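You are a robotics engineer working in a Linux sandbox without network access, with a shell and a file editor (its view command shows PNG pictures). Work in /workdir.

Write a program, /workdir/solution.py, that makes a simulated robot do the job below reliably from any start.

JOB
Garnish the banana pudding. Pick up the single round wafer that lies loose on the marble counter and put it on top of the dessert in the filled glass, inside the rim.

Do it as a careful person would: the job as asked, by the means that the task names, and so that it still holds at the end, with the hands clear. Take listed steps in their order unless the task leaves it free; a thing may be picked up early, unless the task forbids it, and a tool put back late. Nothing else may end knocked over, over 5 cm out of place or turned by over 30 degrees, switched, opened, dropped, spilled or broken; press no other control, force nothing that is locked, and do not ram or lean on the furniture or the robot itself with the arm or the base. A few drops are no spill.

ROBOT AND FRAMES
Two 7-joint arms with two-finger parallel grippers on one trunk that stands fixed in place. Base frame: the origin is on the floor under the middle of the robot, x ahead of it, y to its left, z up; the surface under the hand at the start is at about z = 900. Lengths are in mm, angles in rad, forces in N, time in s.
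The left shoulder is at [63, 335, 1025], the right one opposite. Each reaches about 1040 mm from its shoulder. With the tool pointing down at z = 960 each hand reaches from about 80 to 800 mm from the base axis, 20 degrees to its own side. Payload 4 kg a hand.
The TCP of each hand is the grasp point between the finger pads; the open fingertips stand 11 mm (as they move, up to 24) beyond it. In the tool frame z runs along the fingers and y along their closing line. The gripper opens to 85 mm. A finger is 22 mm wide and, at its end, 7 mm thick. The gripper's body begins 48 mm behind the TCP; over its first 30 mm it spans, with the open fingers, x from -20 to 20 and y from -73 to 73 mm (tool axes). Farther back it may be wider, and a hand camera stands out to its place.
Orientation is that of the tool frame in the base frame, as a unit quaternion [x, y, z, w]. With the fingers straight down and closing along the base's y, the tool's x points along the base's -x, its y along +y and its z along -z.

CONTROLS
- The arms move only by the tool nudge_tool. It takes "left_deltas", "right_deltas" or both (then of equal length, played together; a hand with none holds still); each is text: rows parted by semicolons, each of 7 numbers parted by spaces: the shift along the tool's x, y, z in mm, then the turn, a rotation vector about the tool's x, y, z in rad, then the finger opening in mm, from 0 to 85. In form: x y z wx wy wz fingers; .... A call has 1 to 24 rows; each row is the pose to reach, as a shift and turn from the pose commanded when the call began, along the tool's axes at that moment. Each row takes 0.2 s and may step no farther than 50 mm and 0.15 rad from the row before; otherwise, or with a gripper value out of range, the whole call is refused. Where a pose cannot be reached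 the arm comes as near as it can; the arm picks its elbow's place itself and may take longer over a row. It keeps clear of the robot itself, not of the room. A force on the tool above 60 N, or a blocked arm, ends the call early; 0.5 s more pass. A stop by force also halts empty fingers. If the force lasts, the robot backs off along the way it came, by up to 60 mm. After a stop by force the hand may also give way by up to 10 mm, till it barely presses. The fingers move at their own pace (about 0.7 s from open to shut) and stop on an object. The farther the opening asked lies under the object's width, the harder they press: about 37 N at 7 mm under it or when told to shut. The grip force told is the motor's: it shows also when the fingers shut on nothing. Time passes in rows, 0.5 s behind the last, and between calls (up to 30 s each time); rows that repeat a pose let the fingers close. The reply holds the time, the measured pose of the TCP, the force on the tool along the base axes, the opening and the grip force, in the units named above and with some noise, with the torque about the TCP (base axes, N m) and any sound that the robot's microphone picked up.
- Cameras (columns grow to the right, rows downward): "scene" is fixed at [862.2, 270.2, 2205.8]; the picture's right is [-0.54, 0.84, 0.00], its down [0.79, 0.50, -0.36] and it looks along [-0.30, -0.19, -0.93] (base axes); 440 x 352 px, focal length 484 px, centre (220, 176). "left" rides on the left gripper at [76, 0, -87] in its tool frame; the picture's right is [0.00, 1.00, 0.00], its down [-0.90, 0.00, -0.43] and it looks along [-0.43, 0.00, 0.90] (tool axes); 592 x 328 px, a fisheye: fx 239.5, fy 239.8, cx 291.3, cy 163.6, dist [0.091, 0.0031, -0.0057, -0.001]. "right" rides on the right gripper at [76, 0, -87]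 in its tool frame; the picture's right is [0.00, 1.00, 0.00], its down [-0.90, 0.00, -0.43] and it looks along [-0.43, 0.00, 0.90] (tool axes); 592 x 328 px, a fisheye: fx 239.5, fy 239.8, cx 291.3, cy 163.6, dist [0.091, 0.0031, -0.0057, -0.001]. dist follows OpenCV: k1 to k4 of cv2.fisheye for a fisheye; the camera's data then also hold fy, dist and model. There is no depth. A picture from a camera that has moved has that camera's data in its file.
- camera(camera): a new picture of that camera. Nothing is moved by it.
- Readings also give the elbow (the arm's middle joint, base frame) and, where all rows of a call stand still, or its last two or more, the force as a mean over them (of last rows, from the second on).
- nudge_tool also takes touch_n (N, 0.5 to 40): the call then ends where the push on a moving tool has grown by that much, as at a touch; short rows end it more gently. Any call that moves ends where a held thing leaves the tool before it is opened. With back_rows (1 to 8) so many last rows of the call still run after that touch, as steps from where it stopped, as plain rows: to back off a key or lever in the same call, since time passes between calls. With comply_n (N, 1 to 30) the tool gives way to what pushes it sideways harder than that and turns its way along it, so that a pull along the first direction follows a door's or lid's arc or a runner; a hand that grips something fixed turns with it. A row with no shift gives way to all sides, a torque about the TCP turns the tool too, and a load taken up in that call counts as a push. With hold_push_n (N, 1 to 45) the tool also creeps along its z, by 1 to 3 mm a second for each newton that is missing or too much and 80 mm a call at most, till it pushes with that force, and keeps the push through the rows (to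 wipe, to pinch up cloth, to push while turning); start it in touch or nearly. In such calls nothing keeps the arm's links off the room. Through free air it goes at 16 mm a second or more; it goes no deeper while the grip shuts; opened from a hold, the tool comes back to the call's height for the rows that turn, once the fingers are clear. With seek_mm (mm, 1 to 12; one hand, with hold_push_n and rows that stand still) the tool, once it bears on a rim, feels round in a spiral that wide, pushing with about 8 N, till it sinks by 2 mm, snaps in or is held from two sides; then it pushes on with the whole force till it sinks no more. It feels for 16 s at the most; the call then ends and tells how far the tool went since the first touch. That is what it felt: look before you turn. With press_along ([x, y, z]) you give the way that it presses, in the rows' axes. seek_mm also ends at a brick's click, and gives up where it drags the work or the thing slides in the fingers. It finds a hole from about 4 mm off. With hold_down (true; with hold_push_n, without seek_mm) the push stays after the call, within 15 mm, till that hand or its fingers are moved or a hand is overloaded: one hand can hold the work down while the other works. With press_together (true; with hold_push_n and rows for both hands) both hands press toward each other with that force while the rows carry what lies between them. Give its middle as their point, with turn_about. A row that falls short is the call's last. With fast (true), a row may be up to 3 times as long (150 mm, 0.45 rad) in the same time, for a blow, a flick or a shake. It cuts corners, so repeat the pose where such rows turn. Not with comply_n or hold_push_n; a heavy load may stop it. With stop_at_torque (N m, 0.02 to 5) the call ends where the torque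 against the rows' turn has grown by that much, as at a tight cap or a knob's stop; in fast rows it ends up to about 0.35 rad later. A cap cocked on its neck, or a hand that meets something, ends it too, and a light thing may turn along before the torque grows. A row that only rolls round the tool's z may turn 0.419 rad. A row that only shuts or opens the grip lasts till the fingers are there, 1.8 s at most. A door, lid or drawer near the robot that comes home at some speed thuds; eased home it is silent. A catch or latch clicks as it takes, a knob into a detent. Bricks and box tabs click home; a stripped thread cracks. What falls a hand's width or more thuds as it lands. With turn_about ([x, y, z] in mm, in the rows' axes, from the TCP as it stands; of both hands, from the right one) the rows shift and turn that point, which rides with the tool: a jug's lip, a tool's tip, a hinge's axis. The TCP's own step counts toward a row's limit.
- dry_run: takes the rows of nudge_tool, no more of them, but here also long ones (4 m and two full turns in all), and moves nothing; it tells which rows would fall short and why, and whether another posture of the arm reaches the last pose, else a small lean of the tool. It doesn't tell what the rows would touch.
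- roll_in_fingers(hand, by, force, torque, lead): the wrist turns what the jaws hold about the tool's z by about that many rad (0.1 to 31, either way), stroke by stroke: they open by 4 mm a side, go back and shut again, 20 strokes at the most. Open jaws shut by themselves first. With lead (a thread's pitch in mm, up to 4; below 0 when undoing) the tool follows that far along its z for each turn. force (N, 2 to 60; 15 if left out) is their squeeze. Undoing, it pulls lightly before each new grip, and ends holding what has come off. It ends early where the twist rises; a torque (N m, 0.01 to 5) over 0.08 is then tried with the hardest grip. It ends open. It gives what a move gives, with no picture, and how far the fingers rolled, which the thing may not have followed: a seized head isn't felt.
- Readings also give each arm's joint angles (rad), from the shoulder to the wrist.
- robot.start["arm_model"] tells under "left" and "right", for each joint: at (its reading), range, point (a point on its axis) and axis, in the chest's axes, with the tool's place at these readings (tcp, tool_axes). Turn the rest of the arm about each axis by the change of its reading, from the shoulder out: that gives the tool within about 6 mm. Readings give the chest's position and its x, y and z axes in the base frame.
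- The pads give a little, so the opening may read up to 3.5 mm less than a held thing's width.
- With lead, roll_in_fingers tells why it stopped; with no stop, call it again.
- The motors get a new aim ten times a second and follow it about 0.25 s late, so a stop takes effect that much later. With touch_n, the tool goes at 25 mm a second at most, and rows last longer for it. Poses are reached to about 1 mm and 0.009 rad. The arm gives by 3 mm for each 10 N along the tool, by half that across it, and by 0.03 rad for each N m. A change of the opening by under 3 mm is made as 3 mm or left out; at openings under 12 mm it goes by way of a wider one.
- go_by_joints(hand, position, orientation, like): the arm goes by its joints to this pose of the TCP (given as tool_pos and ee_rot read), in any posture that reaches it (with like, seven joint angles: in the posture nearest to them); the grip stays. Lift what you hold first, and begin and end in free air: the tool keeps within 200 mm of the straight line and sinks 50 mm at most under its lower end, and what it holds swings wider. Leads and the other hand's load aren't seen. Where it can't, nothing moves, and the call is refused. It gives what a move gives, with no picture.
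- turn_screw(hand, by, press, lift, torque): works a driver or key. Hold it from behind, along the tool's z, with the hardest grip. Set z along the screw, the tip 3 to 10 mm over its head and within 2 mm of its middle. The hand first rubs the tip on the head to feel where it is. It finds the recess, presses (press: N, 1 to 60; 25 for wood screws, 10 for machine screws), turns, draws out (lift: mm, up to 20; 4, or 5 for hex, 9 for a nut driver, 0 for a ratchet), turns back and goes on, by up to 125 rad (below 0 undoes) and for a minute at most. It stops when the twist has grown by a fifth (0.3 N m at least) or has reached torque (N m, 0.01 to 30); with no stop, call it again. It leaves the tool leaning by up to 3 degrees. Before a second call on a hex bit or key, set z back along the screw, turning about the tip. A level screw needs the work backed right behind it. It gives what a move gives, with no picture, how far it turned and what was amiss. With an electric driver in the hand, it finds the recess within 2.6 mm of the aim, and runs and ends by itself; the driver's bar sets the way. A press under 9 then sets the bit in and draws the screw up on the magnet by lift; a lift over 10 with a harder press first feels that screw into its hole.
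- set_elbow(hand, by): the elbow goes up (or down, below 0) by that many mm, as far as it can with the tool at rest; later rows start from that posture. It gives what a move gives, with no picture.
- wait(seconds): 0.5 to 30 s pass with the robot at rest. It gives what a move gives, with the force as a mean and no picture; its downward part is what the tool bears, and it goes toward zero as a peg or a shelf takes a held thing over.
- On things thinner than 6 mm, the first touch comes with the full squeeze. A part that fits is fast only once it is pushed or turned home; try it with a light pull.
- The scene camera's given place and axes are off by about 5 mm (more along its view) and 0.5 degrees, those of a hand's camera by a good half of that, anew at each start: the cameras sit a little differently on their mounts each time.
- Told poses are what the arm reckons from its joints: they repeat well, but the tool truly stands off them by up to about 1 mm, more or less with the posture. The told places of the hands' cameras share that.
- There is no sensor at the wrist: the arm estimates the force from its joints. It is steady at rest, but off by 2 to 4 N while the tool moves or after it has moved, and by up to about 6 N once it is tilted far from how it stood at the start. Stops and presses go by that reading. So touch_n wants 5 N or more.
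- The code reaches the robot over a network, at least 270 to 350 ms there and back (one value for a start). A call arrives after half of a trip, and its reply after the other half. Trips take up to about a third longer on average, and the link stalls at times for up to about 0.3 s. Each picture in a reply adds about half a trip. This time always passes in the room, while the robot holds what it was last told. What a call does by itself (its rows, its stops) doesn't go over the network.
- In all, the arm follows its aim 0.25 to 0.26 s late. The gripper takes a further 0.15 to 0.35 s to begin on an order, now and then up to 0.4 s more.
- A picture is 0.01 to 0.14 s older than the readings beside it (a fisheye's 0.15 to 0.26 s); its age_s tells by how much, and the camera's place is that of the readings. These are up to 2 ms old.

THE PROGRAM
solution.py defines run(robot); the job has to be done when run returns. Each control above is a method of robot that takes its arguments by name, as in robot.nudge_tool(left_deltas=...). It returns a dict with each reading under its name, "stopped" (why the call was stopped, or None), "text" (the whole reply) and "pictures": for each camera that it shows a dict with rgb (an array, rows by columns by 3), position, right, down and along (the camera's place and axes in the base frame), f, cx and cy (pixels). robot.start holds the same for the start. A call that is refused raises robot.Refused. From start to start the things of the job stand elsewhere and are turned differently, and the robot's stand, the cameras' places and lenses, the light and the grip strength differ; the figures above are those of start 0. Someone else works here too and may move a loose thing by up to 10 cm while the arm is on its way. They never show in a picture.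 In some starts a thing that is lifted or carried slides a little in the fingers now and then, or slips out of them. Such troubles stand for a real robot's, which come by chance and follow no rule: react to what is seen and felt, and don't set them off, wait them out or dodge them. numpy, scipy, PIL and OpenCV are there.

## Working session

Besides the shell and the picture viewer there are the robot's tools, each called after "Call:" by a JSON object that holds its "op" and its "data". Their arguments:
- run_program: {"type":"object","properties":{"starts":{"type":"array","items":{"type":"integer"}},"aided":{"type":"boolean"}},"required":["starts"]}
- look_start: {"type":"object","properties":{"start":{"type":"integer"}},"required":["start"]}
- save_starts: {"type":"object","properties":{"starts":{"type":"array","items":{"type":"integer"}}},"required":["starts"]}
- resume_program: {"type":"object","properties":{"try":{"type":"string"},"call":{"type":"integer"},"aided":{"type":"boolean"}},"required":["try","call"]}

Start 0 reads:
t: 0.0
left_tool_pos: [329.9, 180.7, 1230.0]
left_ee_rot: [0.0, 1.0, 0.0, 0.0]
left_contact_force: [0.0, 0.0, 0.0]
left_moment: [0.0, 0.0, 0.0]
left_grip_width: 85.2
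left_grasp_force: 0.1
left_joint angles: [0.503, 0.019, 0.002, 1.246, 0.0, 1.874, 2.641]
left_elbow: [70.0, 331.0, 1445.0]
right_tool_pos: [364.8, -91.3, 1230.0]
right_ee_rot: [0.0, 1.0, 0.0, 0.0]
right_contact_force: [0.0, 0.0, 0.0]
right_moment: [0.0, 0.0, 0.0]
right_grip_width: 85.2
right_grasp_force: 0.1
right_joint angles: [0.637, 0.218, -0.033, 1.018, 0.007, 1.908, 2.475]
right_elbow: [135.9, -280.0, 1435.8]
chest position: [-0.1, -0.0, 1024.9]
chest axes: [[1.0, -0.0002, 0.0], [0.0002, 1.0, 0.0], [0.0, 0.0, 1.0]]
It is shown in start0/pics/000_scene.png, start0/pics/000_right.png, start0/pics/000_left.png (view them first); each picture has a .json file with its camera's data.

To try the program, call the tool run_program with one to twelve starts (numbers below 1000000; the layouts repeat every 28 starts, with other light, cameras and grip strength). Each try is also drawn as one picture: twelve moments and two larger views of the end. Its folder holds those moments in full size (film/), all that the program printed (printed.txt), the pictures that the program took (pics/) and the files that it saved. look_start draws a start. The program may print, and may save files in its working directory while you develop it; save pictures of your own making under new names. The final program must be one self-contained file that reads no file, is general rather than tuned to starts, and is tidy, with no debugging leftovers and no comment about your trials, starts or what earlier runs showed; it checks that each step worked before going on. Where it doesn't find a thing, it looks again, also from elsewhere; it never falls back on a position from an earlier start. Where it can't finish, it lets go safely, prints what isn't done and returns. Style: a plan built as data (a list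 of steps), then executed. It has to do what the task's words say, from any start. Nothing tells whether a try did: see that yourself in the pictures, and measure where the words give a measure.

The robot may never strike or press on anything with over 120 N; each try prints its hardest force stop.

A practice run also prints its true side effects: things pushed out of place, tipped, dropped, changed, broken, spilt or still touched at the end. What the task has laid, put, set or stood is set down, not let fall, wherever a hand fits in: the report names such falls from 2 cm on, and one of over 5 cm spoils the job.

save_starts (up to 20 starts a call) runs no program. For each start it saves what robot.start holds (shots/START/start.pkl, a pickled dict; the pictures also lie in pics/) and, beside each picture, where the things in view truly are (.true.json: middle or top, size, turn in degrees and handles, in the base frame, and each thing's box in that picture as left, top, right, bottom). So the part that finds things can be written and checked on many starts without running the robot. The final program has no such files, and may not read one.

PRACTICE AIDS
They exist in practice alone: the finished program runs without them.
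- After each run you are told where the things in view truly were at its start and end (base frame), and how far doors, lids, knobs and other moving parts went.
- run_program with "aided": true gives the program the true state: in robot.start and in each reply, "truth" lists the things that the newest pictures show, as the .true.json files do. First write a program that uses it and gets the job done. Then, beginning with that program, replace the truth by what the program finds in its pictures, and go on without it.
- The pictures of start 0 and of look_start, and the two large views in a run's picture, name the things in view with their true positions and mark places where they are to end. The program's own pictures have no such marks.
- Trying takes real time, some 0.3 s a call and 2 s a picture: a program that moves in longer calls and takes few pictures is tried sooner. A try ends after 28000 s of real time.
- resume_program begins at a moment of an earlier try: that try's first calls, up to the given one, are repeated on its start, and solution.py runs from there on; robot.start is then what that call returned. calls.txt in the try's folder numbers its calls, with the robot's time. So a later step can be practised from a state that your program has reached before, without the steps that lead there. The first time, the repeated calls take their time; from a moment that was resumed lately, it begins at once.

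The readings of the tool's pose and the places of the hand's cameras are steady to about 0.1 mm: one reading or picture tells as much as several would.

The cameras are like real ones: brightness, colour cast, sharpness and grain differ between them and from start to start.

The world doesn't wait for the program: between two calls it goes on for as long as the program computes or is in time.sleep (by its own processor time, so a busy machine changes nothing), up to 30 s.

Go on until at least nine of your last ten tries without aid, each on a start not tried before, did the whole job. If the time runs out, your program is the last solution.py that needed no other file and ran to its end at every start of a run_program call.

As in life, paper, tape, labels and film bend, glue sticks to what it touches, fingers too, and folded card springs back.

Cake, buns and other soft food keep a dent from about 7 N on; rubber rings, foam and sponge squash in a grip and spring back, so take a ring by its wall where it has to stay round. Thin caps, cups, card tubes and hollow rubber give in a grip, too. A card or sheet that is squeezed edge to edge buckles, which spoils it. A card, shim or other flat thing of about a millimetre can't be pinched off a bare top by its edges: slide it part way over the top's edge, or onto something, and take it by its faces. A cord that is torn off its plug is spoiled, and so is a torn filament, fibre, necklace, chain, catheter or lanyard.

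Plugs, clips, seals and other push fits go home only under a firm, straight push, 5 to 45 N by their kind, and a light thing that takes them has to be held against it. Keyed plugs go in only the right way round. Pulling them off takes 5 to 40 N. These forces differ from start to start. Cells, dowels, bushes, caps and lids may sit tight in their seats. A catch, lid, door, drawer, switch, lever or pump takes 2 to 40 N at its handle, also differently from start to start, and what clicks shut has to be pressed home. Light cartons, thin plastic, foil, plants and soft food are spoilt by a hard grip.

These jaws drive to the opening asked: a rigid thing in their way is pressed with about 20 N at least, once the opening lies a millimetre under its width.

```bash
cd /workdir; ls -laR . | head -50; cat start0/pics/*.json
```

```text
.:
total 16
drwxr-xr-x  4 agent agent 4096 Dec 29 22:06 .
drwxr-xr-x 22 root  root  4096 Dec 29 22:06 ..
drwxr-xr-x  2 agent agent 4096 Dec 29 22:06 pics
drwxr-xr-x  3 agent agent 4096 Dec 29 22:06 start0

./pics:
total 8
drwxr-xr-x 2 agent agent 4096 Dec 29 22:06 .
drwxr-xr-x 4 agent agent 4096 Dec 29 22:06 ..

./start0:
total 12
drwxr-xr-x 3 agent agent 4096 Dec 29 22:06 .
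drwxr-xr-x 4 agent agent 4096 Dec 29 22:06 ..
drwxr-xr-x 2 agent agent 4096 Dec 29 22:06 pics

./start0/pics:
total 776
drwxr-xr-x 2 agent agent   4096 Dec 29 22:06 .
drwxr-xr-x 3 agent agent   4096 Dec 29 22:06 ..
-rw-r--r-- 1 agent agent    270 Jan  1  1970 000_left.json
-rw-r--r-- 1 agent agent 268487 Jan  1  1970 000_left.png
-rw-r--r-- 1 agent agent    265 Jan  1  1970 000_right.json
-rw-r--r-- 1 agent agent 250583 Jan  1  1970 000_right.png
-rw-r--r-- 1 agent agent    195 Jan  1  1970 000_scene.json
-rw-r--r-- 1 agent agent 247111 Jan  1  1970 000_scene.png
{"position": [254.5, 181.3, 1317.1], "right": [0.0001, 1.0, -0.0001], "down": [0.9027, -0.0001, 0.4301], "along": [0.4301, -0.0001, -0.9027], "f": 239.5, "cx": 291.3, "cy": 163.6, "fy": 239.8, "dist": [0.091, 0.0031, -0.0057, -0.001], "model": "fisheye", "age_s": 0.211}{"position": [288.1, -91.0, 1316.2], "right": [0.0007, 1.0, 0.0008], "down": [0.903, -0.001, 0.4296], "along": [0.4296, 0.0004, -0.903], "f": 239.5, "cx": 291.3, "cy": 163.6, "fy": 239.8, "dist": [0.091, 0.0031, -0.0057, -0.001], "model": "fisheye", "age_s": 0.227}{"position": [862.2, 270.2, 2205.8], "right": [-0.5398, 0.8418, 0.0], "down": [0.7859, 0.504, -0.3583], "along": [-0.3016, -0.1934, -0.9336], "f": 483.6, "cx": 220.0, "cy": 176.0, "age_s": 0.132}
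```

View /workdir/start0/pics/000_scene.png

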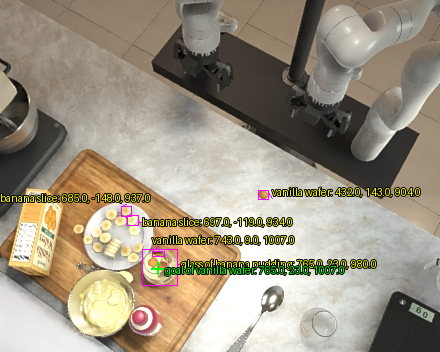

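View /workdir/start0/pics/000_right.png

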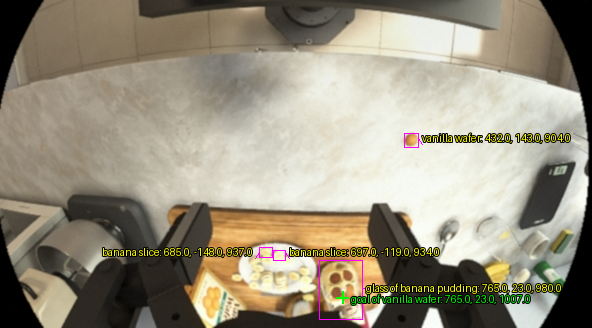

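View /workdir/start0/pics/000_left.png

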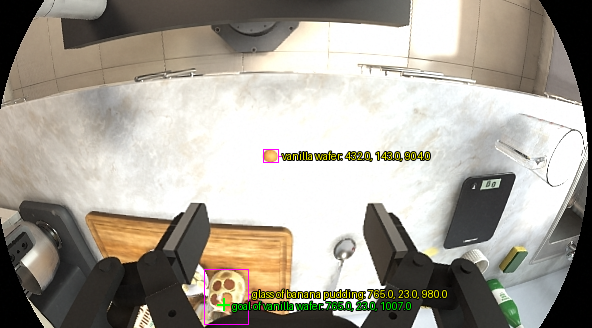

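Call:
{"op": "save_starts", "data": {"starts": [0,1,2,3,4,5,6,7,8,9,10,11,12,13,14,15,16,17,18,19]}}

```text
shots/0: start.pkl, pics/000_scene.true.json, pics/000_right.true.json, pics/000_left.true.json
shots/1: start.pkl, pics/000_scene.true.json, pics/000_right.true.json, pics/000_left.true.json
shots/2: start.pkl, pics/000_scene.true.json, pics/000_right.true.json, pics/000_left.true.json
shots/3: start.pkl, pics/000_scene.true.json, pics/000_right.true.json, pics/000_left.true.json
shots/4: start.pkl, pics/000_scene.true.json, pics/000_right.true.json, pics/000_left.true.json
shots/5: start.pkl, pics/000_scene.true.json, pics/000_right.true.json, pics/000_left.true.json
shots/6: start.pkl, pics/000_scene.true.json, pics/000_right.true.json, pics/000_left.true.json
shots/7: start.pkl, pics/000_scene.true.json, pics/000_right.true.json, pics/000_left.true.json
shots/8: start.pkl, pics/000_scene.true.json, pics/000_right.true.json, pics/000_left.true.json
shots/9: start.pkl, pics/000_scene.true.json, pics/000_right.true.json, pics/000_left.true.json
shots/10: start.pkl, pics/000_scene.true.json, pics/000_right.true.json, pics/000_left.true.json
shots/11: start.pkl, pics/000_scene.true.json, pics/000_right.true.json, pics/000_left.true.json
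shots/12: start.pkl, pics/000_scene.true.json, pics/000_right.true.json, pics/000_left.true.json
shots/13: start.pkl, pics/000_scene.true.json, pics/000_right.true.json, pics/000_left.true.json
shots/14: start.pkl, pics/000_scene.true.json, pics/000_right.true.json, pics/000_left.true.json
shots/15: start.pkl, pics/000_scene.true.json, pics/000_right.true.json, pics/000_left.true.json
shots/16: start.pkl, pics/000_scene.true.json, pics/000_right.true.json, pics/000_left.true.json
shots/17: start.pkl, pics/000_scene.true.json, pics/000_right.true.json, pics/000_left.true.json
shots/18: start.pkl, pics/000_scene.true.json, pics/000_right.true.json, pics/000_left.true.json
shots/19: start.pkl, pics/000_scene.true.json, pics/000_right.true.json, pics/000_left.true.json
```

```bash
cd /workdir; ls -R shots/0; cat shots/0/pics/*.true.json; python3 -c "
import pickle
d=pickle.load(open('shots/0/start.pkl','rb'))
for k,v in d.items():
    if k=='pictures':
        for c,p in v.items(): print(c,{a:(b if a!='rgb' else b.shape) for a,b in p.items()})
    else: print(k,v)
"; nproc; free -g; python3 -c "import cv2,scipy,numpy;print(cv2.__version__,scipy.__version__,numpy.__version__)"; pip list 2>/dev/null
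```

```text
shots/0:
pics
start.pkl

shots/0/pics:
000_left.json
000_left.png
000_left.true.json
000_right.json
000_right.png
000_right.true.json
000_scene.json
000_scene.png
000_scene.true.json
{"time_s": 0.0, "things": [{"name": "vanilla wafer", "centre": [432.0, 143.0, 904.0], "size": [29.0, 28.0, 8.0], "yaw": -116.0, "tilt": 0, "foot_top_z": [900.0, 908.0], "box": [263, 149, 278, 162]}, {"name": "glass of banana pudding", "centre": [765.0, 23.0, 980.0], "size": [89.0, 89.0, 120.0], "yaw": -92.0, "tilt": 0, "foot_top_z": [920.0, 1040.0], "box": [204, 269, 248, 324]}, {"name": "banana slice", "centre": [685.0, -148.0, 937.0], "size": [27.0, 28.0, 7.0], "yaw": 74.0, "tilt": 13, "foot_top_z": [930.0, 945.0]}, {"name": "banana slice", "centre": [697.0, -119.0, 934.0], "size": [28.0, 27.0, 9.0], "yaw": -38.0, "tilt": 14, "foot_top_z": [925.0, 944.0]}, {"name": "vanilla wafer", "centre": [743.0, 9.0, 1007.0], "size": [29.0, 28.0, 8.0], "yaw": -62.0, "tilt": 118, "foot_top_z": [990.0, 1023.0]}]}{"time_s": 0.0, "things": [{"name": "vanilla wafer", "centre": [432.0, 143.0, 904.0], "size": [29.0, 28.0, 8.0], "yaw": -116.0, "tilt": 0, "foot_top_z": [900.0, 908.0], "box": [404, 133, 418, 147]}, {"name": "glass of banana pudding", "centre": [765.0, 23.0, 980.0], "size": [89.0, 89.0, 120.0], "yaw": -92.0, "tilt": 0, "foot_top_z": [920.0, 1040.0], "box": [319, 260, 362, 319]}, {"name": "banana slice", "centre": [685.0, -148.0, 937.0], "size": [27.0, 28.0, 7.0], "yaw": 74.0, "tilt": 13, "foot_top_z": [930.0, 945.0], "box": [259, 247, 272, 257]}, {"name": "banana slice", "centre": [697.0, -119.0, 934.0], "size": [28.0, 27.0, 9.0], "yaw": -38.0, "tilt": 14, "foot_top_z": [925.0, 944.0], "box": [273, 250, 285, 260]}, {"name": "vanilla wafer", "centre": [743.0, 9.0, 1007.0], "size": [29.0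, 28.0, 8.0], "yaw": -62.0, "tilt": 118, "foot_top_z": [990.0, 1023.0]}]}{"time_s": 0.0, "things": [{"name": "vanilla wafer", "centre": [432.0, 143.0, 904.0], "size": [29.0, 28.0, 8.0], "yaw": -116.0, "tilt": 0, "foot_top_z": [900.0, 908.0], "box": [258, 190, 268, 199]}, {"name": "glass of banana pudding", "centre": [765.0, 23.0, 980.0], "size": [89.0, 89.0, 120.0], "yaw": -92.0, "tilt": 0, "foot_top_z": [920.0, 1040.0], "box": [142, 249, 177, 285]}, {"name": "banana slice", "centre": [685.0, -148.0, 937.0], "size": [27.0, 28.0, 7.0], "yaw": 74.0, "tilt": 13, "foot_top_z": [930.0, 945.0], "box": [121, 206, 131, 216]}, {"name": "banana slice", "centre": [697.0, -119.0, 934.0], "size": [28.0, 27.0, 9.0], "yaw": -38.0, "tilt": 14, "foot_top_z": [925.0, 944.0], "box": [127, 215, 138, 225]}, {"name": "vanilla wafer", "centre": [743.0, 9.0, 1007.0], "size": [29.0, 28.0, 8.0], "yaw": -62.0, "tilt": 118, "foot_top_z": [990.0, 1023.0], "box": [152, 251, 164, 256]}]}stopped None
text t: 0.0
left_tool_pos: [329.9, 180.7, 1230.0]
left_ee_rot: [0.0, 1.0, 0.0, 0.0]
left_contact_force: [0.0, 0.0, 0.0]
left_moment: [0.0, 0.0, 0.0]
left_grip_width: 85.2
left_grasp_force: 0.1
left_joint angles: [0.503, 0.019, 0.002, 1.246, 0.0, 1.874, 2.641]
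left_elbow: [70.0, 331.0, 1445.0]
right_tool_pos: [364.8, -91.3, 1230.0]
right_ee_rot: [0.0, 1.0, 0.0, 0.0]
right_contact_force: [0.0, 0.0, 0.0]
right_moment: [0.0, 0.0, 0.0]
right_grip_width: 85.2
right_grasp_force: 0.1
right_joint angles: [0.637, 0.218, -0.033, 1.018, 0.007, 1.908, 2.475]
right_elbow: [135.9, -280.0, 1435.8]
chest position: [-0.1, -0.0, 1024.9]
chest axes: [[1.0, -0.0002, 0.0], [0.0002, 1.0, 0.0], [0.0, 0.0, 1.0]]
t 0.0
left_tool_pos [329.9, 180.7, 1230.0]
left_ee_rot [0.0, 1.0, 0.0, 0.0]
left_contact_force [0.0, 0.0, 0.0]
left_moment [0.0, 0.0, 0.0]
left_grip_width 85.2
left_grasp_force 0.1
left_joint angles [0.503, 0.019, 0.002, 1.246, 0.0, 1.874, 2.641]
left_elbow [70.0, 331.0, 1445.0]
right_tool_pos [364.8, -91.3, 1230.0]
right_ee_rot [0.0, 1.0, 0.0, 0.0]
right_contact_force [0.0, 0.0, 0.0]
right_moment [0.0, 0.0, 0.0]
right_grip_width 85.2
right_grasp_force 0.1
right_joint angles [0.637, 0.218, -0.033, 1.018, 0.007, 1.908, 2.475]
right_elbow [135.9, -280.0, 1435.8]
chest position [-0.1, -0.0, 1024.9]
chest axes [[1.0, -0.0002, 0.0], [0.0002, 1.0, 0.0], [0.0, 0.0, 1.0]]
scene {'position': array([ 862.2,  270.2, 2205.8]), 'right': array([-0.5398,  0.8418,  0.    ]), 'down': array([ 0.7859,  0.504 , -0.3583]), 'along': array([-0.3016, -0.1934, -0.9336]), 'f': 483.6, 'cx': 220.0, 'cy': 176.0, 'age_s': 0.132, 'rgb': (352, 440, 3)}
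right {'position': array([ 288.1,  -91. , 1316.2]), 'right': array([7.e-04, 1.e+00, 8.e-04]), 'down': array([ 0.903 , -0.001 ,  0.4296]), 'along': array([ 4.296e-01,  4.000e-04, -9.030e-01]), 'f': 239.5, 'cx': 291.3, 'cy': 163.6, 'fy': 239.8, 'dist': array([ 0.091 ,  0.0031, -0.0057, -0.001 ]), 'model': 'fisheye', 'age_s': 0.227, 'rgb': (328, 592, 3)}
left {'position': array([ 254.5,  181.3, 1317.1]), 'right': array([ 1.e-04,  1.e+00, -1.e-04]), 'down': array([ 9.027e-01, -1.000e-04,  4.301e-01]), 'along': array([ 4.301e-01, -1.000e-04, -9.027e-01]), 'f': 239.5, 'cx': 291.3, 'cy': 163.6, 'fy': 239.8, 'dist': array([ 0.091 ,  0.0031, -0.0057, -0.001 ]), 'model': 'fisheye', 'age_s': 0.211, 'rgb': (328, 592, 3)}
arm_model {'left': {'at': [0.50318, 0.02007, 0.00227, 1.24669, 0.0, 1.87448, 2.64068], 'range': [[-3.05433, 3.05433], [-2.19911, 2.19911], [-3.05433, 3.05433], [0.03491, 2.53073], [-3.05433, 3.05433], [-2.04204, 2.04204], [-3.05433, 3.05433]], 'point': [[60.0, 330.0, -128.4], [62.6, 334.7, 0.0], [69.4, 338.3, 210.3], [70.0, 330.6, 420.7], [241.4, 229.6, 483.1], [330.0, 180.9, 514.8], [329.9, 180.7, 347.3]], 'axis': [[0.0, 0.0, -1.0], [0.4822, 0.8761, 0.0], [0.0176, -0.0097, 0.9998], [0.4801, 0.8772, 0.0], [0.837, -0.4581, 0.2994], [0.4801, 0.8772, 0.0001], [0.0004, -0.0001, -1.0]], 'slides': [False, False, False, False, False, False, False], 'tcp': [330.0, 180.7, 205.3], 'tool_axes': [[-1.0, -0.0002, -0.0004], [-0.0002, 1.0, -0.0001], [0.0004, -0.0001, -1.0]]}, 'right': {'at': [0.63792, 0.21747, -0.03264, 1.01665, 0.00698, 1.90712, 2.47418], 'range': [[-3.05433, 3.05433], [-2.19911, 2.19911], [-3.05433, 3.05433], [0.03491, 2.53073], [-3.05433, 3.05433], [-2.04204, 2.04204], [-3.05433, 3.05433]], 'point': [[60.0, -330.0, -128.4], [63.2, -334.3, 0.0], [103.5, -312.4,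 205.4], [136.0, -280.4, 410.9], [286.6, -153.6, 479.8], [365.0, -91.6, 514.8], [364.9, -91.4, 347.3]], 'axis': [[0.0, 0.0, 1.0], [-0.5955, 0.8034, 0.0], [-0.1734, -0.1285, -0.9764], [-0.6208, 0.7839, 0.007], [-0.7414, -0.5841, -0.3303], [-0.619, 0.7854, 0.0004], [0.0001, -0.0005, 1.0]], 'slides': [False, False, False, False, False, False, False], 'tcp': [364.9, -91.3, 205.3], 'tool_axes': [[-1.0, 0.0, 0.0001], [0.0, 1.0, 0.0005], [-0.0001, 0.0005, -1.0]]}}
2
               total        used        free      shared  buff/cache   available
Mem:               3           0           3           0           0           3
Swap:              0           0           0
4.12.0 1.16.1 2.3.5
```

Call:
{"op": "save_starts", "data": {"starts": [20,21,22,23,24,25,26,27,28,29,30,31,32,33,34,35,36,37,38,39]}}

```text
shots/20: start.pkl, pics/000_scene.true.json, pics/000_right.true.json, pics/000_left.true.json
shots/21: start.pkl, pics/000_scene.true.json, pics/000_right.true.json, pics/000_left.true.json
shots/22: start.pkl, pics/000_scene.true.json, pics/000_right.true.json, pics/000_left.true.json
shots/23: start.pkl, pics/000_scene.true.json, pics/000_right.true.json, pics/000_left.true.json
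shots/24: start.pkl, pics/000_scene.true.json, pics/000_right.true.json, pics/000_left.true.json
shots/25: start.pkl, pics/000_scene.true.json, pics/000_right.true.json, pics/000_left.true.json
shots/26: start.pkl, pics/000_scene.true.json, pics/000_right.true.json, pics/000_left.true.json
shots/27: start.pkl, pics/000_scene.true.json, pics/000_right.true.json, pics/000_left.true.json
shots/28: start.pkl, pics/000_scene.true.json, pics/000_right.true.json, pics/000_left.true.json
shots/29: start.pkl, pics/000_scene.true.json, pics/000_right.true.json, pics/000_left.true.json
shots/30: start.pkl, pics/000_scene.true.json, pics/000_right.true.json, pics/000_left.true.json
shots/31: start.pkl, pics/000_scene.true.json, pics/000_right.true.json, pics/000_left.true.json
shots/32: start.pkl, pics/000_scene.true.json, pics/000_right.true.json, pics/000_left.true.json
shots/33: start.pkl, pics/000_scene.true.json, pics/000_right.true.json, pics/000_left.true.json
shots/34: start.pkl, pics/000_scene.true.json, pics/000_right.true.json, pics/000_left.true.json
shots/35: start.pkl, pics/000_scene.true.json, pics/000_right.true.json, pics/000_left.true.json
shots/36: start.pkl, pics/000_scene.true.json, pics/000_right.true.json, pics/000_left.true.json
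shots/37: start.pkl, pics/000_scene.true.json, pics/000_right.true.json, pics/000_left.true.json
shots/38: start.pkl, pics/000_scene.true.json, pics/000_right.true.json, pics/000_left.true.json
shots/39: start.pkl, pics/000_scene.true.json, pics/000_right.true.json, pics/000_left.true.json
```

```bash
cd /workdir; cat > summ.py <<'E'
import pickle,json,glob,numpy as np
for s in range(40):
    try:d=pickle.load(open(f'shots/{s}/start.pkl','rb'))
    except: continue
    th=json.load(open(f'shots/{s}/pics/000_scene.true.json'))['things']
    print(s,d['left_tool_pos'],d['right_tool_pos'],d['chest position'],d['pictures']['scene']['position'], d['left_ee_rot'])
    for t in th:
        if 'slice' in t['name']: continue
        print('    ',t['name'],t['centre'],t['size'],t['yaw'],t['tilt'],t['foot_top_z'],t.get('box'))
E
python3 summ.py
```

```text
0 [329.9, 180.7, 1230.0] [364.8, -91.3, 1230.0] [-0.1, -0.0, 1024.9] [ 862.2  270.2 2205.8] [0.0, 1.0, 0.0, 0.0]
     vanilla wafer [432.0, 143.0, 904.0] [29.0, 28.0, 8.0] -116.0 0 [900.0, 908.0] [258, 190, 268, 199]
     glass of banana pudding [765.0, 23.0, 980.0] [89.0, 89.0, 120.0] -92.0 0 [920.0, 1040.0] [142, 249, 177, 285]
     vanilla wafer [743.0, 9.0, 1007.0] [29.0, 28.0, 8.0] -62.0 118 [990.0, 1023.0] [152, 251, 164, 256]
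1 [356.3, 119.9, 1230.0] [329.0, -181.4, 1229.9] [-0.0, -0.2, 1024.7] [ 646.3  -58.6 1975.4] [0.0, 1.0, 0.0, 0.0]
     vanilla wafer [426.0, -108.0, 904.0] [29.0, 28.0, 8.0] -12.0 0 [900.0, 908.0] [212, 140, 220, 148]
     glass of banana pudding [865.0, -77.0, 980.0] [89.0, 89.0, 120.0] -92.0 0 [920.0, 1040.0] [191, 258, 218, 288]
2 [331.4, 178.2, 1230.4] [357.1, -118.6, 1251.9] [0.0, 0.0, 1024.8] [ 778.1  254.  1861.8] [0.0, 1.0, 0.0, 0.0]
     vanilla wafer [539.0, 106.0, 904.0] [29.0, 28.0, 8.0] 4.0 0 [900.0, 908.0] [253, 260, 266, 273]
     glass of banana pudding [815.0, -27.0, 980.0] [89.0, 89.0, 120.0] -92.0 0 [920.0, 1040.0] [92, 272, 140, 320]
3 [363.2, 96.2, 1229.9] [305.9, -217.7, 1229.8] [-0.0, 0.1, 1024.7] [ 756.2  -78.8 1935.4] [0.0, 1.0, 0.0, -0.001]
     vanilla wafer [486.0, -97.0, 904.0] [29.0, 28.0, 8.0] 4.0 0 [900.0, 908.0] [228, 158, 236, 167]
     glass of banana pudding [865.0, -77.0, 980.0] [89.0, 89.0, 120.0] -92.0 0 [920.0, 1040.0] [195, 271, 227, 306]
4 [368.0, 79.0, 1229.5] [320.3, -196.6, 1259.9] [0.1, 0.0, 1024.8] [ 550.6   28.3 1916.6] [0.0, 1.0, 0.001, -0.001]
     vanilla wafer [528.0, -75.0, 904.0] [29.0, 28.0, 8.0] 110.0 0 [900.0, 908.0] [234, 200, 245, 213]
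     glass of banana pudding [815.0, -77.0, 980.0] [89.0, 89.0, 120.0] -92.0 0 [920.0, 1040.0] [95, 150, 138, 191]
5 [350.9, 135.7, 1256.8] [329.0, -183.1, 1230.2] [0.0, 0.1, 1024.7] [ 771.2 -182.4 1897. ] [0.0, 1.0, 0.0, 0.0]
     vanilla wafer [570.0, 11.0, 904.0] [29.0, 28.0, 8.0] 115.0 0 [900.0, 908.0] [240, 176, 249, 185]
     glass of banana pudding [865.0, -77.0, 980.0] [89.0, 89.0, 120.0] -92.0 0 [920.0, 1040.0] [254, 268, 289, 303]
6 [300.1, 226.7, 1230.5] [353.2, -129.8, 1230.2] [0.0, 0.2, 1024.8] [ 849.7 -113.  1896.6] [0.0, 1.0, 0.0, 0.0]
     vanilla wafer [497.0, 230.0, 904.0] [29.0, 28.0, 8.0] -134.0 0 [900.0, 908.0] [277, 153, 285, 160]
     glass of banana pudding [865.0, -27.0, 980.0] [89.0, 89.0, 120.0] -92.0 0 [920.0, 1040.0] [234, 273, 267, 307]
7 [337.8, 163.7, 1230.0] [343.7, -151.5, 1229.8] [0.1, 0.0, 1024.8] [ 637.    -4.3 1920.9] [0.002, 1.0, 0.0, 0.0]
     vanilla wafer [522.0, 87.0, 904.0] [29.0, 28.0, 8.0] -139.0 0 [900.0, 908.0] [242, 182, 250, 189]
     glass of banana pudding [815.0, 23.0, 980.0] [89.0, 89.0, 120.0] -92.0 0 [920.0, 1040.0] [217, 260, 245, 291]
8 [324.0, 190.9, 1229.8] [366.9, -83.5, 1230.1] [-0.0, -0.1, 1024.9] [ 651.  -156.5 1931.8] [0.0, 1.0, 0.001, -0.001]
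     vanilla wafer [390.0, 238.0, 904.0] [29.0, 28.0, 8.0] -92.0 0 [900.0, 908.0] [212, 115, 222, 125]
     glass of banana pudding [765.0, -77.0, 980.0] [89.0, 89.0, 120.0] -92.0 0 [920.0, 1040.0] [257, 268, 295, 306]
9 [324.5, 191.3, 1229.9] [346.5, -147.0, 1230.1] [0.1, -0.0, 1024.7] [ 655.1 -150.6 1896.6] [0.0, 1.0, 0.0, 0.0]
     vanilla wafer [510.0, 178.0, 904.0] [29.0, 28.0, 8.0] -121.0 0 [900.0, 908.0] [224, 138, 235, 148]
     glass of banana pudding [765.0, -77.0, 980.0] [89.0, 89.0, 120.0] -92.0 0 [920.0, 1040.0] [263, 262, 305, 304]
10 [370.3, 67.1, 1230.1] [299.6, -227.9, 1230.2] [0.2, 0.0, 1025.0] [ 812.7   66.3 1867.7] [0.0, 1.0, -0.001, 0.0]
     vanilla wafer [528.0, -162.0, 904.0] [29.0, 28.0, 8.0] 31.0 0 [900.0, 908.0] [190, 184, 201, 195]
     glass of banana pudding [815.0, -77.0, 980.0] [89.0, 89.0, 120.0] -92.0 0 [920.0, 1040.0] [144, 284, 186, 327]
11 [294.0, 234.9, 1229.9] [372.4, -53.7, 1230.1] [-0.0, 0.0, 1024.8] [ 863.9   79.  1928.9] [0.0, 1.0, 0.0, 0.0]
     vanilla wafer [397.0, 223.0, 904.0] [29.0, 28.0, 8.0] -6.0 0 [900.0, 908.0] [259, 146, 267, 154]
     glass of banana pudding [865.0, 23.0, 980.0] [89.0, 89.0, 120.0] -92.0 0 [920.0, 1040.0] [183, 281, 216, 316]
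12 [319.8, 197.9, 1230.2] [364.9, -92.4, 1230.2] [0.1, -0.0, 1024.8] [ 584.7   12.5 1938.6] [0.0, 1.0, 0.0, 0.0]
     vanilla wafer [476.0, 186.0, 904.0] [29.0, 28.0, 8.0] -170.0 0 [900.0, 908.0] [286, 173, 296, 183]
     glass of banana pudding [765.0, -77.0, 980.0] [89.0, 89.0, 120.0] -92.0 0 [920.0, 1040.0] [158, 255, 194, 292]
13 [325.0, 189.0, 1262.5] [346.2, -147.6, 1230.0] [0.1, -0.0, 1024.8] [ 780.1  275.3 1856. ] [0.0, 1.0, 0.0, 0.0]
     vanilla wafer [572.0, 105.0, 904.0] [29.0, 28.0, 8.0] -177.0 0 [900.0, 908.0] [232, 274, 245, 286]
     glass of banana pudding [815.0, -27.0, 980.0] [89.0, 89.0, 120.0] -92.0 0 [920.0, 1040.0] [88, 273, 134, 320]
14 [330.0, 180.0, 1230.3] [354.3, -126.5, 1261.5] [-0.1, 0.2, 1024.8] [ 762.6   41.2 1930.6] [0.0, 1.0, 0.0, 0.001]
     vanilla wafer [499.0, 34.0, 904.0] [29.0, 28.0, 8.0] -46.0 0 [900.0, 908.0] [198, 161, 207, 170]
     glass of banana pudding [865.0, 23.0, 980.0] [89.0, 89.0, 120.0] -92.0 0 [920.0, 1040.0] [201, 272, 233, 307]
15 [357.7, 114.0, 1230.3] [306.3, -218.8, 1230.5] [0.0, 0.1, 1024.6] [ 775.4 -178.8 1897.7] [0.001, 1.0, -0.001, 0.0]
     vanilla wafer [473.0, -82.0, 904.0] [29.0, 28.0, 8.0] 60.0 0 [900.0, 908.0] [218, 161, 229, 171]
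     glass of banana pudding [815.0, -77.0, 980.0] [89.0, 89.0, 120.0] -92.0 0 [920.0, 1040.0] [246, 268, 283, 306]
16 [372.5, 53.6, 1230.0] [292.0, -237.5, 1230.0] [0.1, 0.1, 1024.8] [ 834.9  -73.7 1902.3] [0.0, 1.0, 0.0, 0.0]
     vanilla wafer [388.0, -228.0, 904.0] [29.0, 28.0, 8.0] 154.0 0 [900.0, 908.0] [164, 153, 173, 162]
     glass of banana pudding [815.0, -77.0, 980.0] [89.0, 89.0, 120.0] -92.0 0 [920.0, 1040.0] [196, 281, 230, 317]
17 [348.2, 143.6, 1230.0] [338.8, -163.3, 1263.6] [0.2, 0.0, 1024.7] [ 644.2 -309.3 1870.5] [-0.001, 1.0, 0.0, 0.0]
     vanilla wafer [511.0, 137.0, 904.0] [29.0, 28.0, 8.0] -13.0 0 [900.0, 908.0] [203, 159, 215, 169]
     glass of banana pudding [815.0, -77.0, 980.0] [89.0, 89.0, 120.0] -92.0 0 [920.0, 1040.0] [302, 248, 348, 293]
18 [360.6, 108.2, 1229.8] [301.1, -225.8, 1230.3] [-0.1, 0.2, 1024.7] [ 852.8  -72.1 1904.4] [0.0, 1.0, 0.0, 0.0]
     vanilla wafer [563.0, -198.0, 904.0] [29.0, 28.0, 8.0] 71.0 0 [900.0, 908.0] [173, 179, 183, 188]
     glass of banana pudding [865.0, -77.0, 980.0] [89.0, 89.0, 120.0] -92.0 0 [920.0, 1040.0] [199, 273, 234, 309]
19 [347.2, 145.0, 1230.0] [351.7, -133.2, 1229.8] [0.1, -0.0, 1024.8] [ 730.6 -331.4 2222.3] [0.0, 1.0, 0.0, 0.0]
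     vanilla wafer [402.0, -78.0, 904.0] [29.0, 28.0, 8.0] -125.0 0 [900.0, 908.0] [156, 214, 166, 224]
     glass of banana pudding [765.0, 23.0, 980.0] [89.0, 89.0, 120.0] -92.0 0 [920.0, 1040.0] [278, 227, 312, 263]
20 [314.9, 205.4, 1229.6] [369.3, -71.3, 1230.2] [-0.1, -0.1, 1024.9] [ 649.1 -215.  2275.3] [-0.001, 1.0, 0.0, 0.0]
     vanilla wafer [439.0, 204.0, 904.0] [29.0, 28.0, 8.0] 168.0 0 [900.0, 908.0] [202, 131, 212, 139]
     glass of banana pudding [815.0, -27.0, 980.0] [89.0, 89.0, 120.0] -92.0 0 [920.0, 1040.0] [287, 234, 321, 267]
21 [334.0, 174.4, 1229.7] [349.6, -140.7, 1230.2] [-0.1, 0.0, 1024.7] [ 813.9   54.2 1914.9] [0.0, 1.0, 0.0, 0.0]
     vanilla wafer [381.0, 84.0, 904.0] [29.0, 28.0, 8.0] 88.0 0 [900.0, 908.0] [232, 152, 241, 160]
     glass of banana pudding [815.0, 23.0, 980.0] [89.0, 89.0, 120.0] -92.0 0 [920.0, 1040.0] [191, 279, 225, 315]
22 [332.5, 176.0, 1230.8] [331.7, -176.7, 1258.8] [-0.3, -0.0, 1024.8] [ 797.4   94.8 1921.1] [0.001, 1.0, 0.0, 0.001]
     vanilla wafer [483.0, -18.0, 904.0] [29.0, 28.0, 8.0] 170.0 0 [900.0, 908.0] [195, 165, 204, 174]
     glass of banana pudding [865.0, 23.0, 980.0] [89.0, 89.0, 120.0] -92.0 0 [920.0, 1040.0] [174, 282, 208, 317]
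23 [349.2, 141.0, 1230.2] [338.0, -164.5, 1229.7] [-0.1, -0.1, 1024.8] [ 702.5   92.2 1961.7] [0.0, 1.0, -0.001, 0.001]
     vanilla wafer [345.0, 56.0, 904.0] [29.0, 28.0, 8.0] -32.0 0 [900.0, 908.0] [294, 170, 306, 182]
     glass of banana pudding [815.0, -77.0, 980.0] [89.0, 89.0, 120.0] -92.0 0 [920.0, 1040.0] [95, 291, 143, 337]
24 [368.6, 75.0, 1229.9] [330.5, -180.2, 1230.4] [-0.0, 0.1, 1024.7] [ 652.    69.4 1963.5] [0.0, 1.0, 0.0, 0.0]
     vanilla wafer [352.0, -135.0, 904.0] [29.0, 28.0, 8.0] -92.0 0 [900.0, 908.0] [264, 148, 276, 160]
     glass of banana pudding [815.0, -77.0, 980.0] [89.0, 89.0, 120.0] -92.0 0 [920.0, 1040.0] [90, 275, 138, 320]
25 [369.2, 72.3, 1230.0] [327.7, -184.6, 1230.5] [0.1, 0.0, 1024.8] [ 868.   -19.7 1867.8] [0.0, 1.0, 0.0, 0.0]
     vanilla wafer [498.0, -99.0, 904.0] [29.0, 28.0, 8.0] 7.0 0 [900.0, 908.0] [188, 171, 199, 181]
     glass of banana pudding [815.0, -77.0, 980.0] [89.0, 89.0, 120.0] -92.0 0 [920.0, 1040.0] [173, 278, 213, 319]
26 [321.8, 194.7, 1230.3] [372.7, -50.9, 1229.7] [0.1, 0.1, 1024.8] [ 629.4   -6.4 1969.3] [-0.001, 1.0, 0.0, 0.0]
     vanilla wafer [371.0, 192.0, 904.0] [29.0, 28.0, 8.0] -37.0 0 [900.0, 908.0] [206, 121, 215, 131]
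     glass of banana pudding [815.0, 23.0, 980.0] [89.0, 89.0, 120.0] -92.0 0 [920.0, 1040.0] [260, 266, 295, 302]
27 [317.6, 202.8, 1250.5] [360.3, -107.5, 1259.2] [-0.1, -0.0, 1024.9] [ 813.5   40.4 1881.2] [0.0, 1.0, 0.0, 0.001]
     vanilla wafer [539.0, 87.0, 904.0] [29.0, 28.0, 8.0] 161.0 0 [900.0, 908.0] [236, 180, 247, 190]
     glass of banana pudding [815.0, 23.0, 980.0] [89.0, 89.0, 120.0] -92.0 0 [920.0, 1040.0] [195, 271, 233, 311]
28 [330.9, 178.8, 1229.7] [367.2, -84.8, 1230.0] [0.1, 0.0, 1024.7] [ 553.2   36.4 1936.9] [0.0, 1.0, 0.0, -0.001]
     vanilla wafer [432.0, 143.0, 904.0] [29.0, 28.0, 8.0] -116.0 0 [900.0, 908.0] [219, 131, 230, 141]
     glass of banana pudding [765.0, 23.0, 980.0] [89.0, 89.0, 120.0] -92.0 0 [920.0, 1040.0] [253, 247, 290, 285]
29 [371.4, 62.5, 1230.7] [302.6, -222.9, 1229.9] [-0.0, 0.1, 1024.7] [ 762.8    4.5 1946.1] [-0.001, 1.0, 0.001, 0.0]
     vanilla wafer [426.0, -108.0, 904.0] [29.0, 28.0, 8.0] -12.0 0 [900.0, 908.0] [233, 152, 243, 161]
     glass of banana pudding [865.0, -77.0, 980.0] [89.0, 89.0, 120.0] -92.0 0 [920.0, 1040.0] [151, 285, 188, 324]
30 [347.2, 144.0, 1230.7] [354.0, -126.9, 1230.3] [0.0, -0.0, 1024.8] [ 849.5   33.9 1869.6] [0.001, 1.0, -0.001, 0.0]
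     vanilla wafer [539.0, 106.0, 904.0] [29.0, 28.0, 8.0] 4.0 0 [900.0, 908.0] [243, 185, 254, 195]
     glass of banana pudding [815.0, -27.0, 980.0] [89.0, 89.0, 120.0] -92.0 0 [920.0, 1040.0] [173, 278, 213, 320]
31 [369.5, 70.4, 1230.7] [315.3, -205.3, 1230.2] [0.0, 0.1, 1024.9] [ 540.7   70.  1943.4] [0.0, 1.0, 0.0, 0.0]
     vanilla wafer [486.0, -97.0, 904.0] [29.0, 28.0, 8.0] 4.0 0 [900.0, 908.0] [258, 206, 270, 217]
     glass of banana pudding [865.0, -77.0, 980.0] [89.0, 89.0, 120.0] -92.0 0 [920.0, 1040.0] [94, 146, 135, 186]
32 [358.0, 115.3, 1230.1] [331.9, -176.7, 1260.8] [0.1, 0.3, 1024.7] [ 670.7 -300.6 2237.3] [0.001, 1.0, -0.001, 0.0]
     vanilla wafer [528.0, -75.0, 904.0] [29.0, 28.0, 8.0] 110.0 0 [900.0, 908.0] [193, 213, 203, 224]
     glass of banana pudding [815.0, -77.0, 980.0] [89.0, 89.0, 120.0] -92.0 0 [920.0, 1040.0] [281, 235, 316, 270]
33 [351.3, 133.1, 1229.7] [343.4, -153.2, 1230.1] [0.2, 0.1, 1024.8] [ 798.8 -154.3 1896.1] [0.0, 1.0, 0.0, -0.002]
     vanilla wafer [570.0, 11.0, 904.0] [29.0, 28.0, 8.0] 115.0 0 [900.0, 908.0] [248, 175, 258, 185]
     glass of banana pudding [865.0, -77.0, 980.0] [89.0, 89.0, 120.0] -92.0 0 [920.0, 1040.0] [243, 271, 278, 308]
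34 [327.6, 183.8, 1230.2] [357.7, -118.0, 1230.0] [0.0, 0.0, 1024.8] [ 444.3  222.7 1936.3] [0.002, 1.0, 0.0, 0.0]
     vanilla wafer [497.0, 230.0, 904.0] [29.0, 28.0, 8.0] -134.0 0 [900.0, 908.0] [194, 304, 205, 316]
     glass of banana pudding [865.0, -27.0, 980.0] [89.0, 89.0, 120.0] -92.0 0 [920.0, 1040.0] [111, 124, 147, 166]
35 [348.9, 140.5, 1231.0] [344.9, -150.0, 1230.2] [0.2, -0.1, 1024.9] [ 785.9   -5.3 1893.7] [0.001, 1.0, 0.0, 0.001]
     vanilla wafer [522.0, 87.0, 904.0] [29.0, 28.0, 8.0] -139.0 0 [900.0, 908.0] [249, 171, 260, 181]
     glass of banana pudding [815.0, 23.0, 980.0] [89.0, 89.0, 120.0] -92.0 0 [920.0, 1040.0] [213, 273, 252, 313]
36 [306.6, 219.0, 1230.2] [367.5, -79.4, 1230.0] [-0.1, 0.1, 1024.6] [ 532.3  -28.1 1973.3] [0.0, 1.0, 0.001, 0.001]
     vanilla wafer [390.0, 238.0, 904.0] [29.0, 28.0, 8.0] -92.0 0 [900.0, 908.0] [189, 85, 201, 97]
     glass of banana pudding [765.0, -77.0, 980.0] [89.0, 89.0, 120.0] -92.0 0 [920.0, 1040.0] [288, 252, 331, 294]
37 [322.9, 193.7, 1230.3] [343.7, -152.8, 1230.1] [-0.2, 0.0, 1024.7] [ 688.5 -145.1 1891.7] [0.0, 1.0, 0.0, 0.0]
     vanilla wafer [510.0, 178.0, 904.0] [29.0, 28.0, 8.0] -121.0 0 [900.0, 908.0] [230, 146, 240, 156]
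     glass of banana pudding [765.0, -77.0, 980.0] [89.0, 89.0, 120.0] -92.0 0 [920.0, 1040.0] [241, 268, 281, 309]
38 [371.6, 60.7, 1230.0] [316.7, -204.2, 1230.0] [-0.1, 0.1, 1024.7] [ 783.4  -73.1 1891.2] [0.0, 1.0, 0.0, 0.0]
     vanilla wafer [528.0, -162.0, 904.0] [29.0, 28.0, 8.0] 31.0 0 [900.0, 908.0] [180, 175, 191, 186]
     glass of banana pudding [815.0, -77.0, 980.0] [89.0, 89.0, 120.0] -92.0 0 [920.0, 1040.0] [200, 275, 238, 315]
39 [330.5, 179.5, 1230.1] [373.7, -44.5, 1230.6] [0.2, 0.1, 1024.8] [ 834.6  -53.1 1927.6] [0.0, 1.0, 0.0, 0.0]
     vanilla wafer [397.0, 223.0, 904.0] [29.0, 28.0, 8.0] -6.0 0 [900.0, 908.0] [255, 135, 263, 143]
     glass of banana pudding [865.0, 23.0, 980.0] [89.0, 89.0, 120.0] -92.0 0 [920.0, 1040.0] [233, 277, 265, 310]
```

```bash
cd /workdir; mkdir -p v; cat > mont.py <<'E'
import pickle,sys,numpy as np,cv2
def mont(ims,cols):
    h,w=ims[0].shape[:2]
    while len(ims)%cols: ims.append(np.zeros_like(ims[0]))
    return np.vstack([np.hstack(ims[i:i+cols]) for i in range(0,len(ims),cols)])
if __name__=='__main__':
    cam=sys.argv[1]; ss=range(int(sys.argv[2]),int(sys.argv[3])); cols=int(sys.argv[4])
    ims=[]
    for s in ss:
        im=pickle.load(open(f'shots/{s}/start.pkl','rb'))['pictures'][cam]['rgb'][:,:,::-1].copy()
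        cv2.putText(im,str(s),(5,20),0,0.7,(0,0,255),2); ims.append(im)
    cv2.imwrite(sys.argv[5],mont(ims,cols))
E
python3 mont.py scene 0 12 4 v/a.png; python3 mont.py scene 12 28 4 v/b.png; python3 mont.py right 0 9 3 v/c.png
```

```text
(no output)
```

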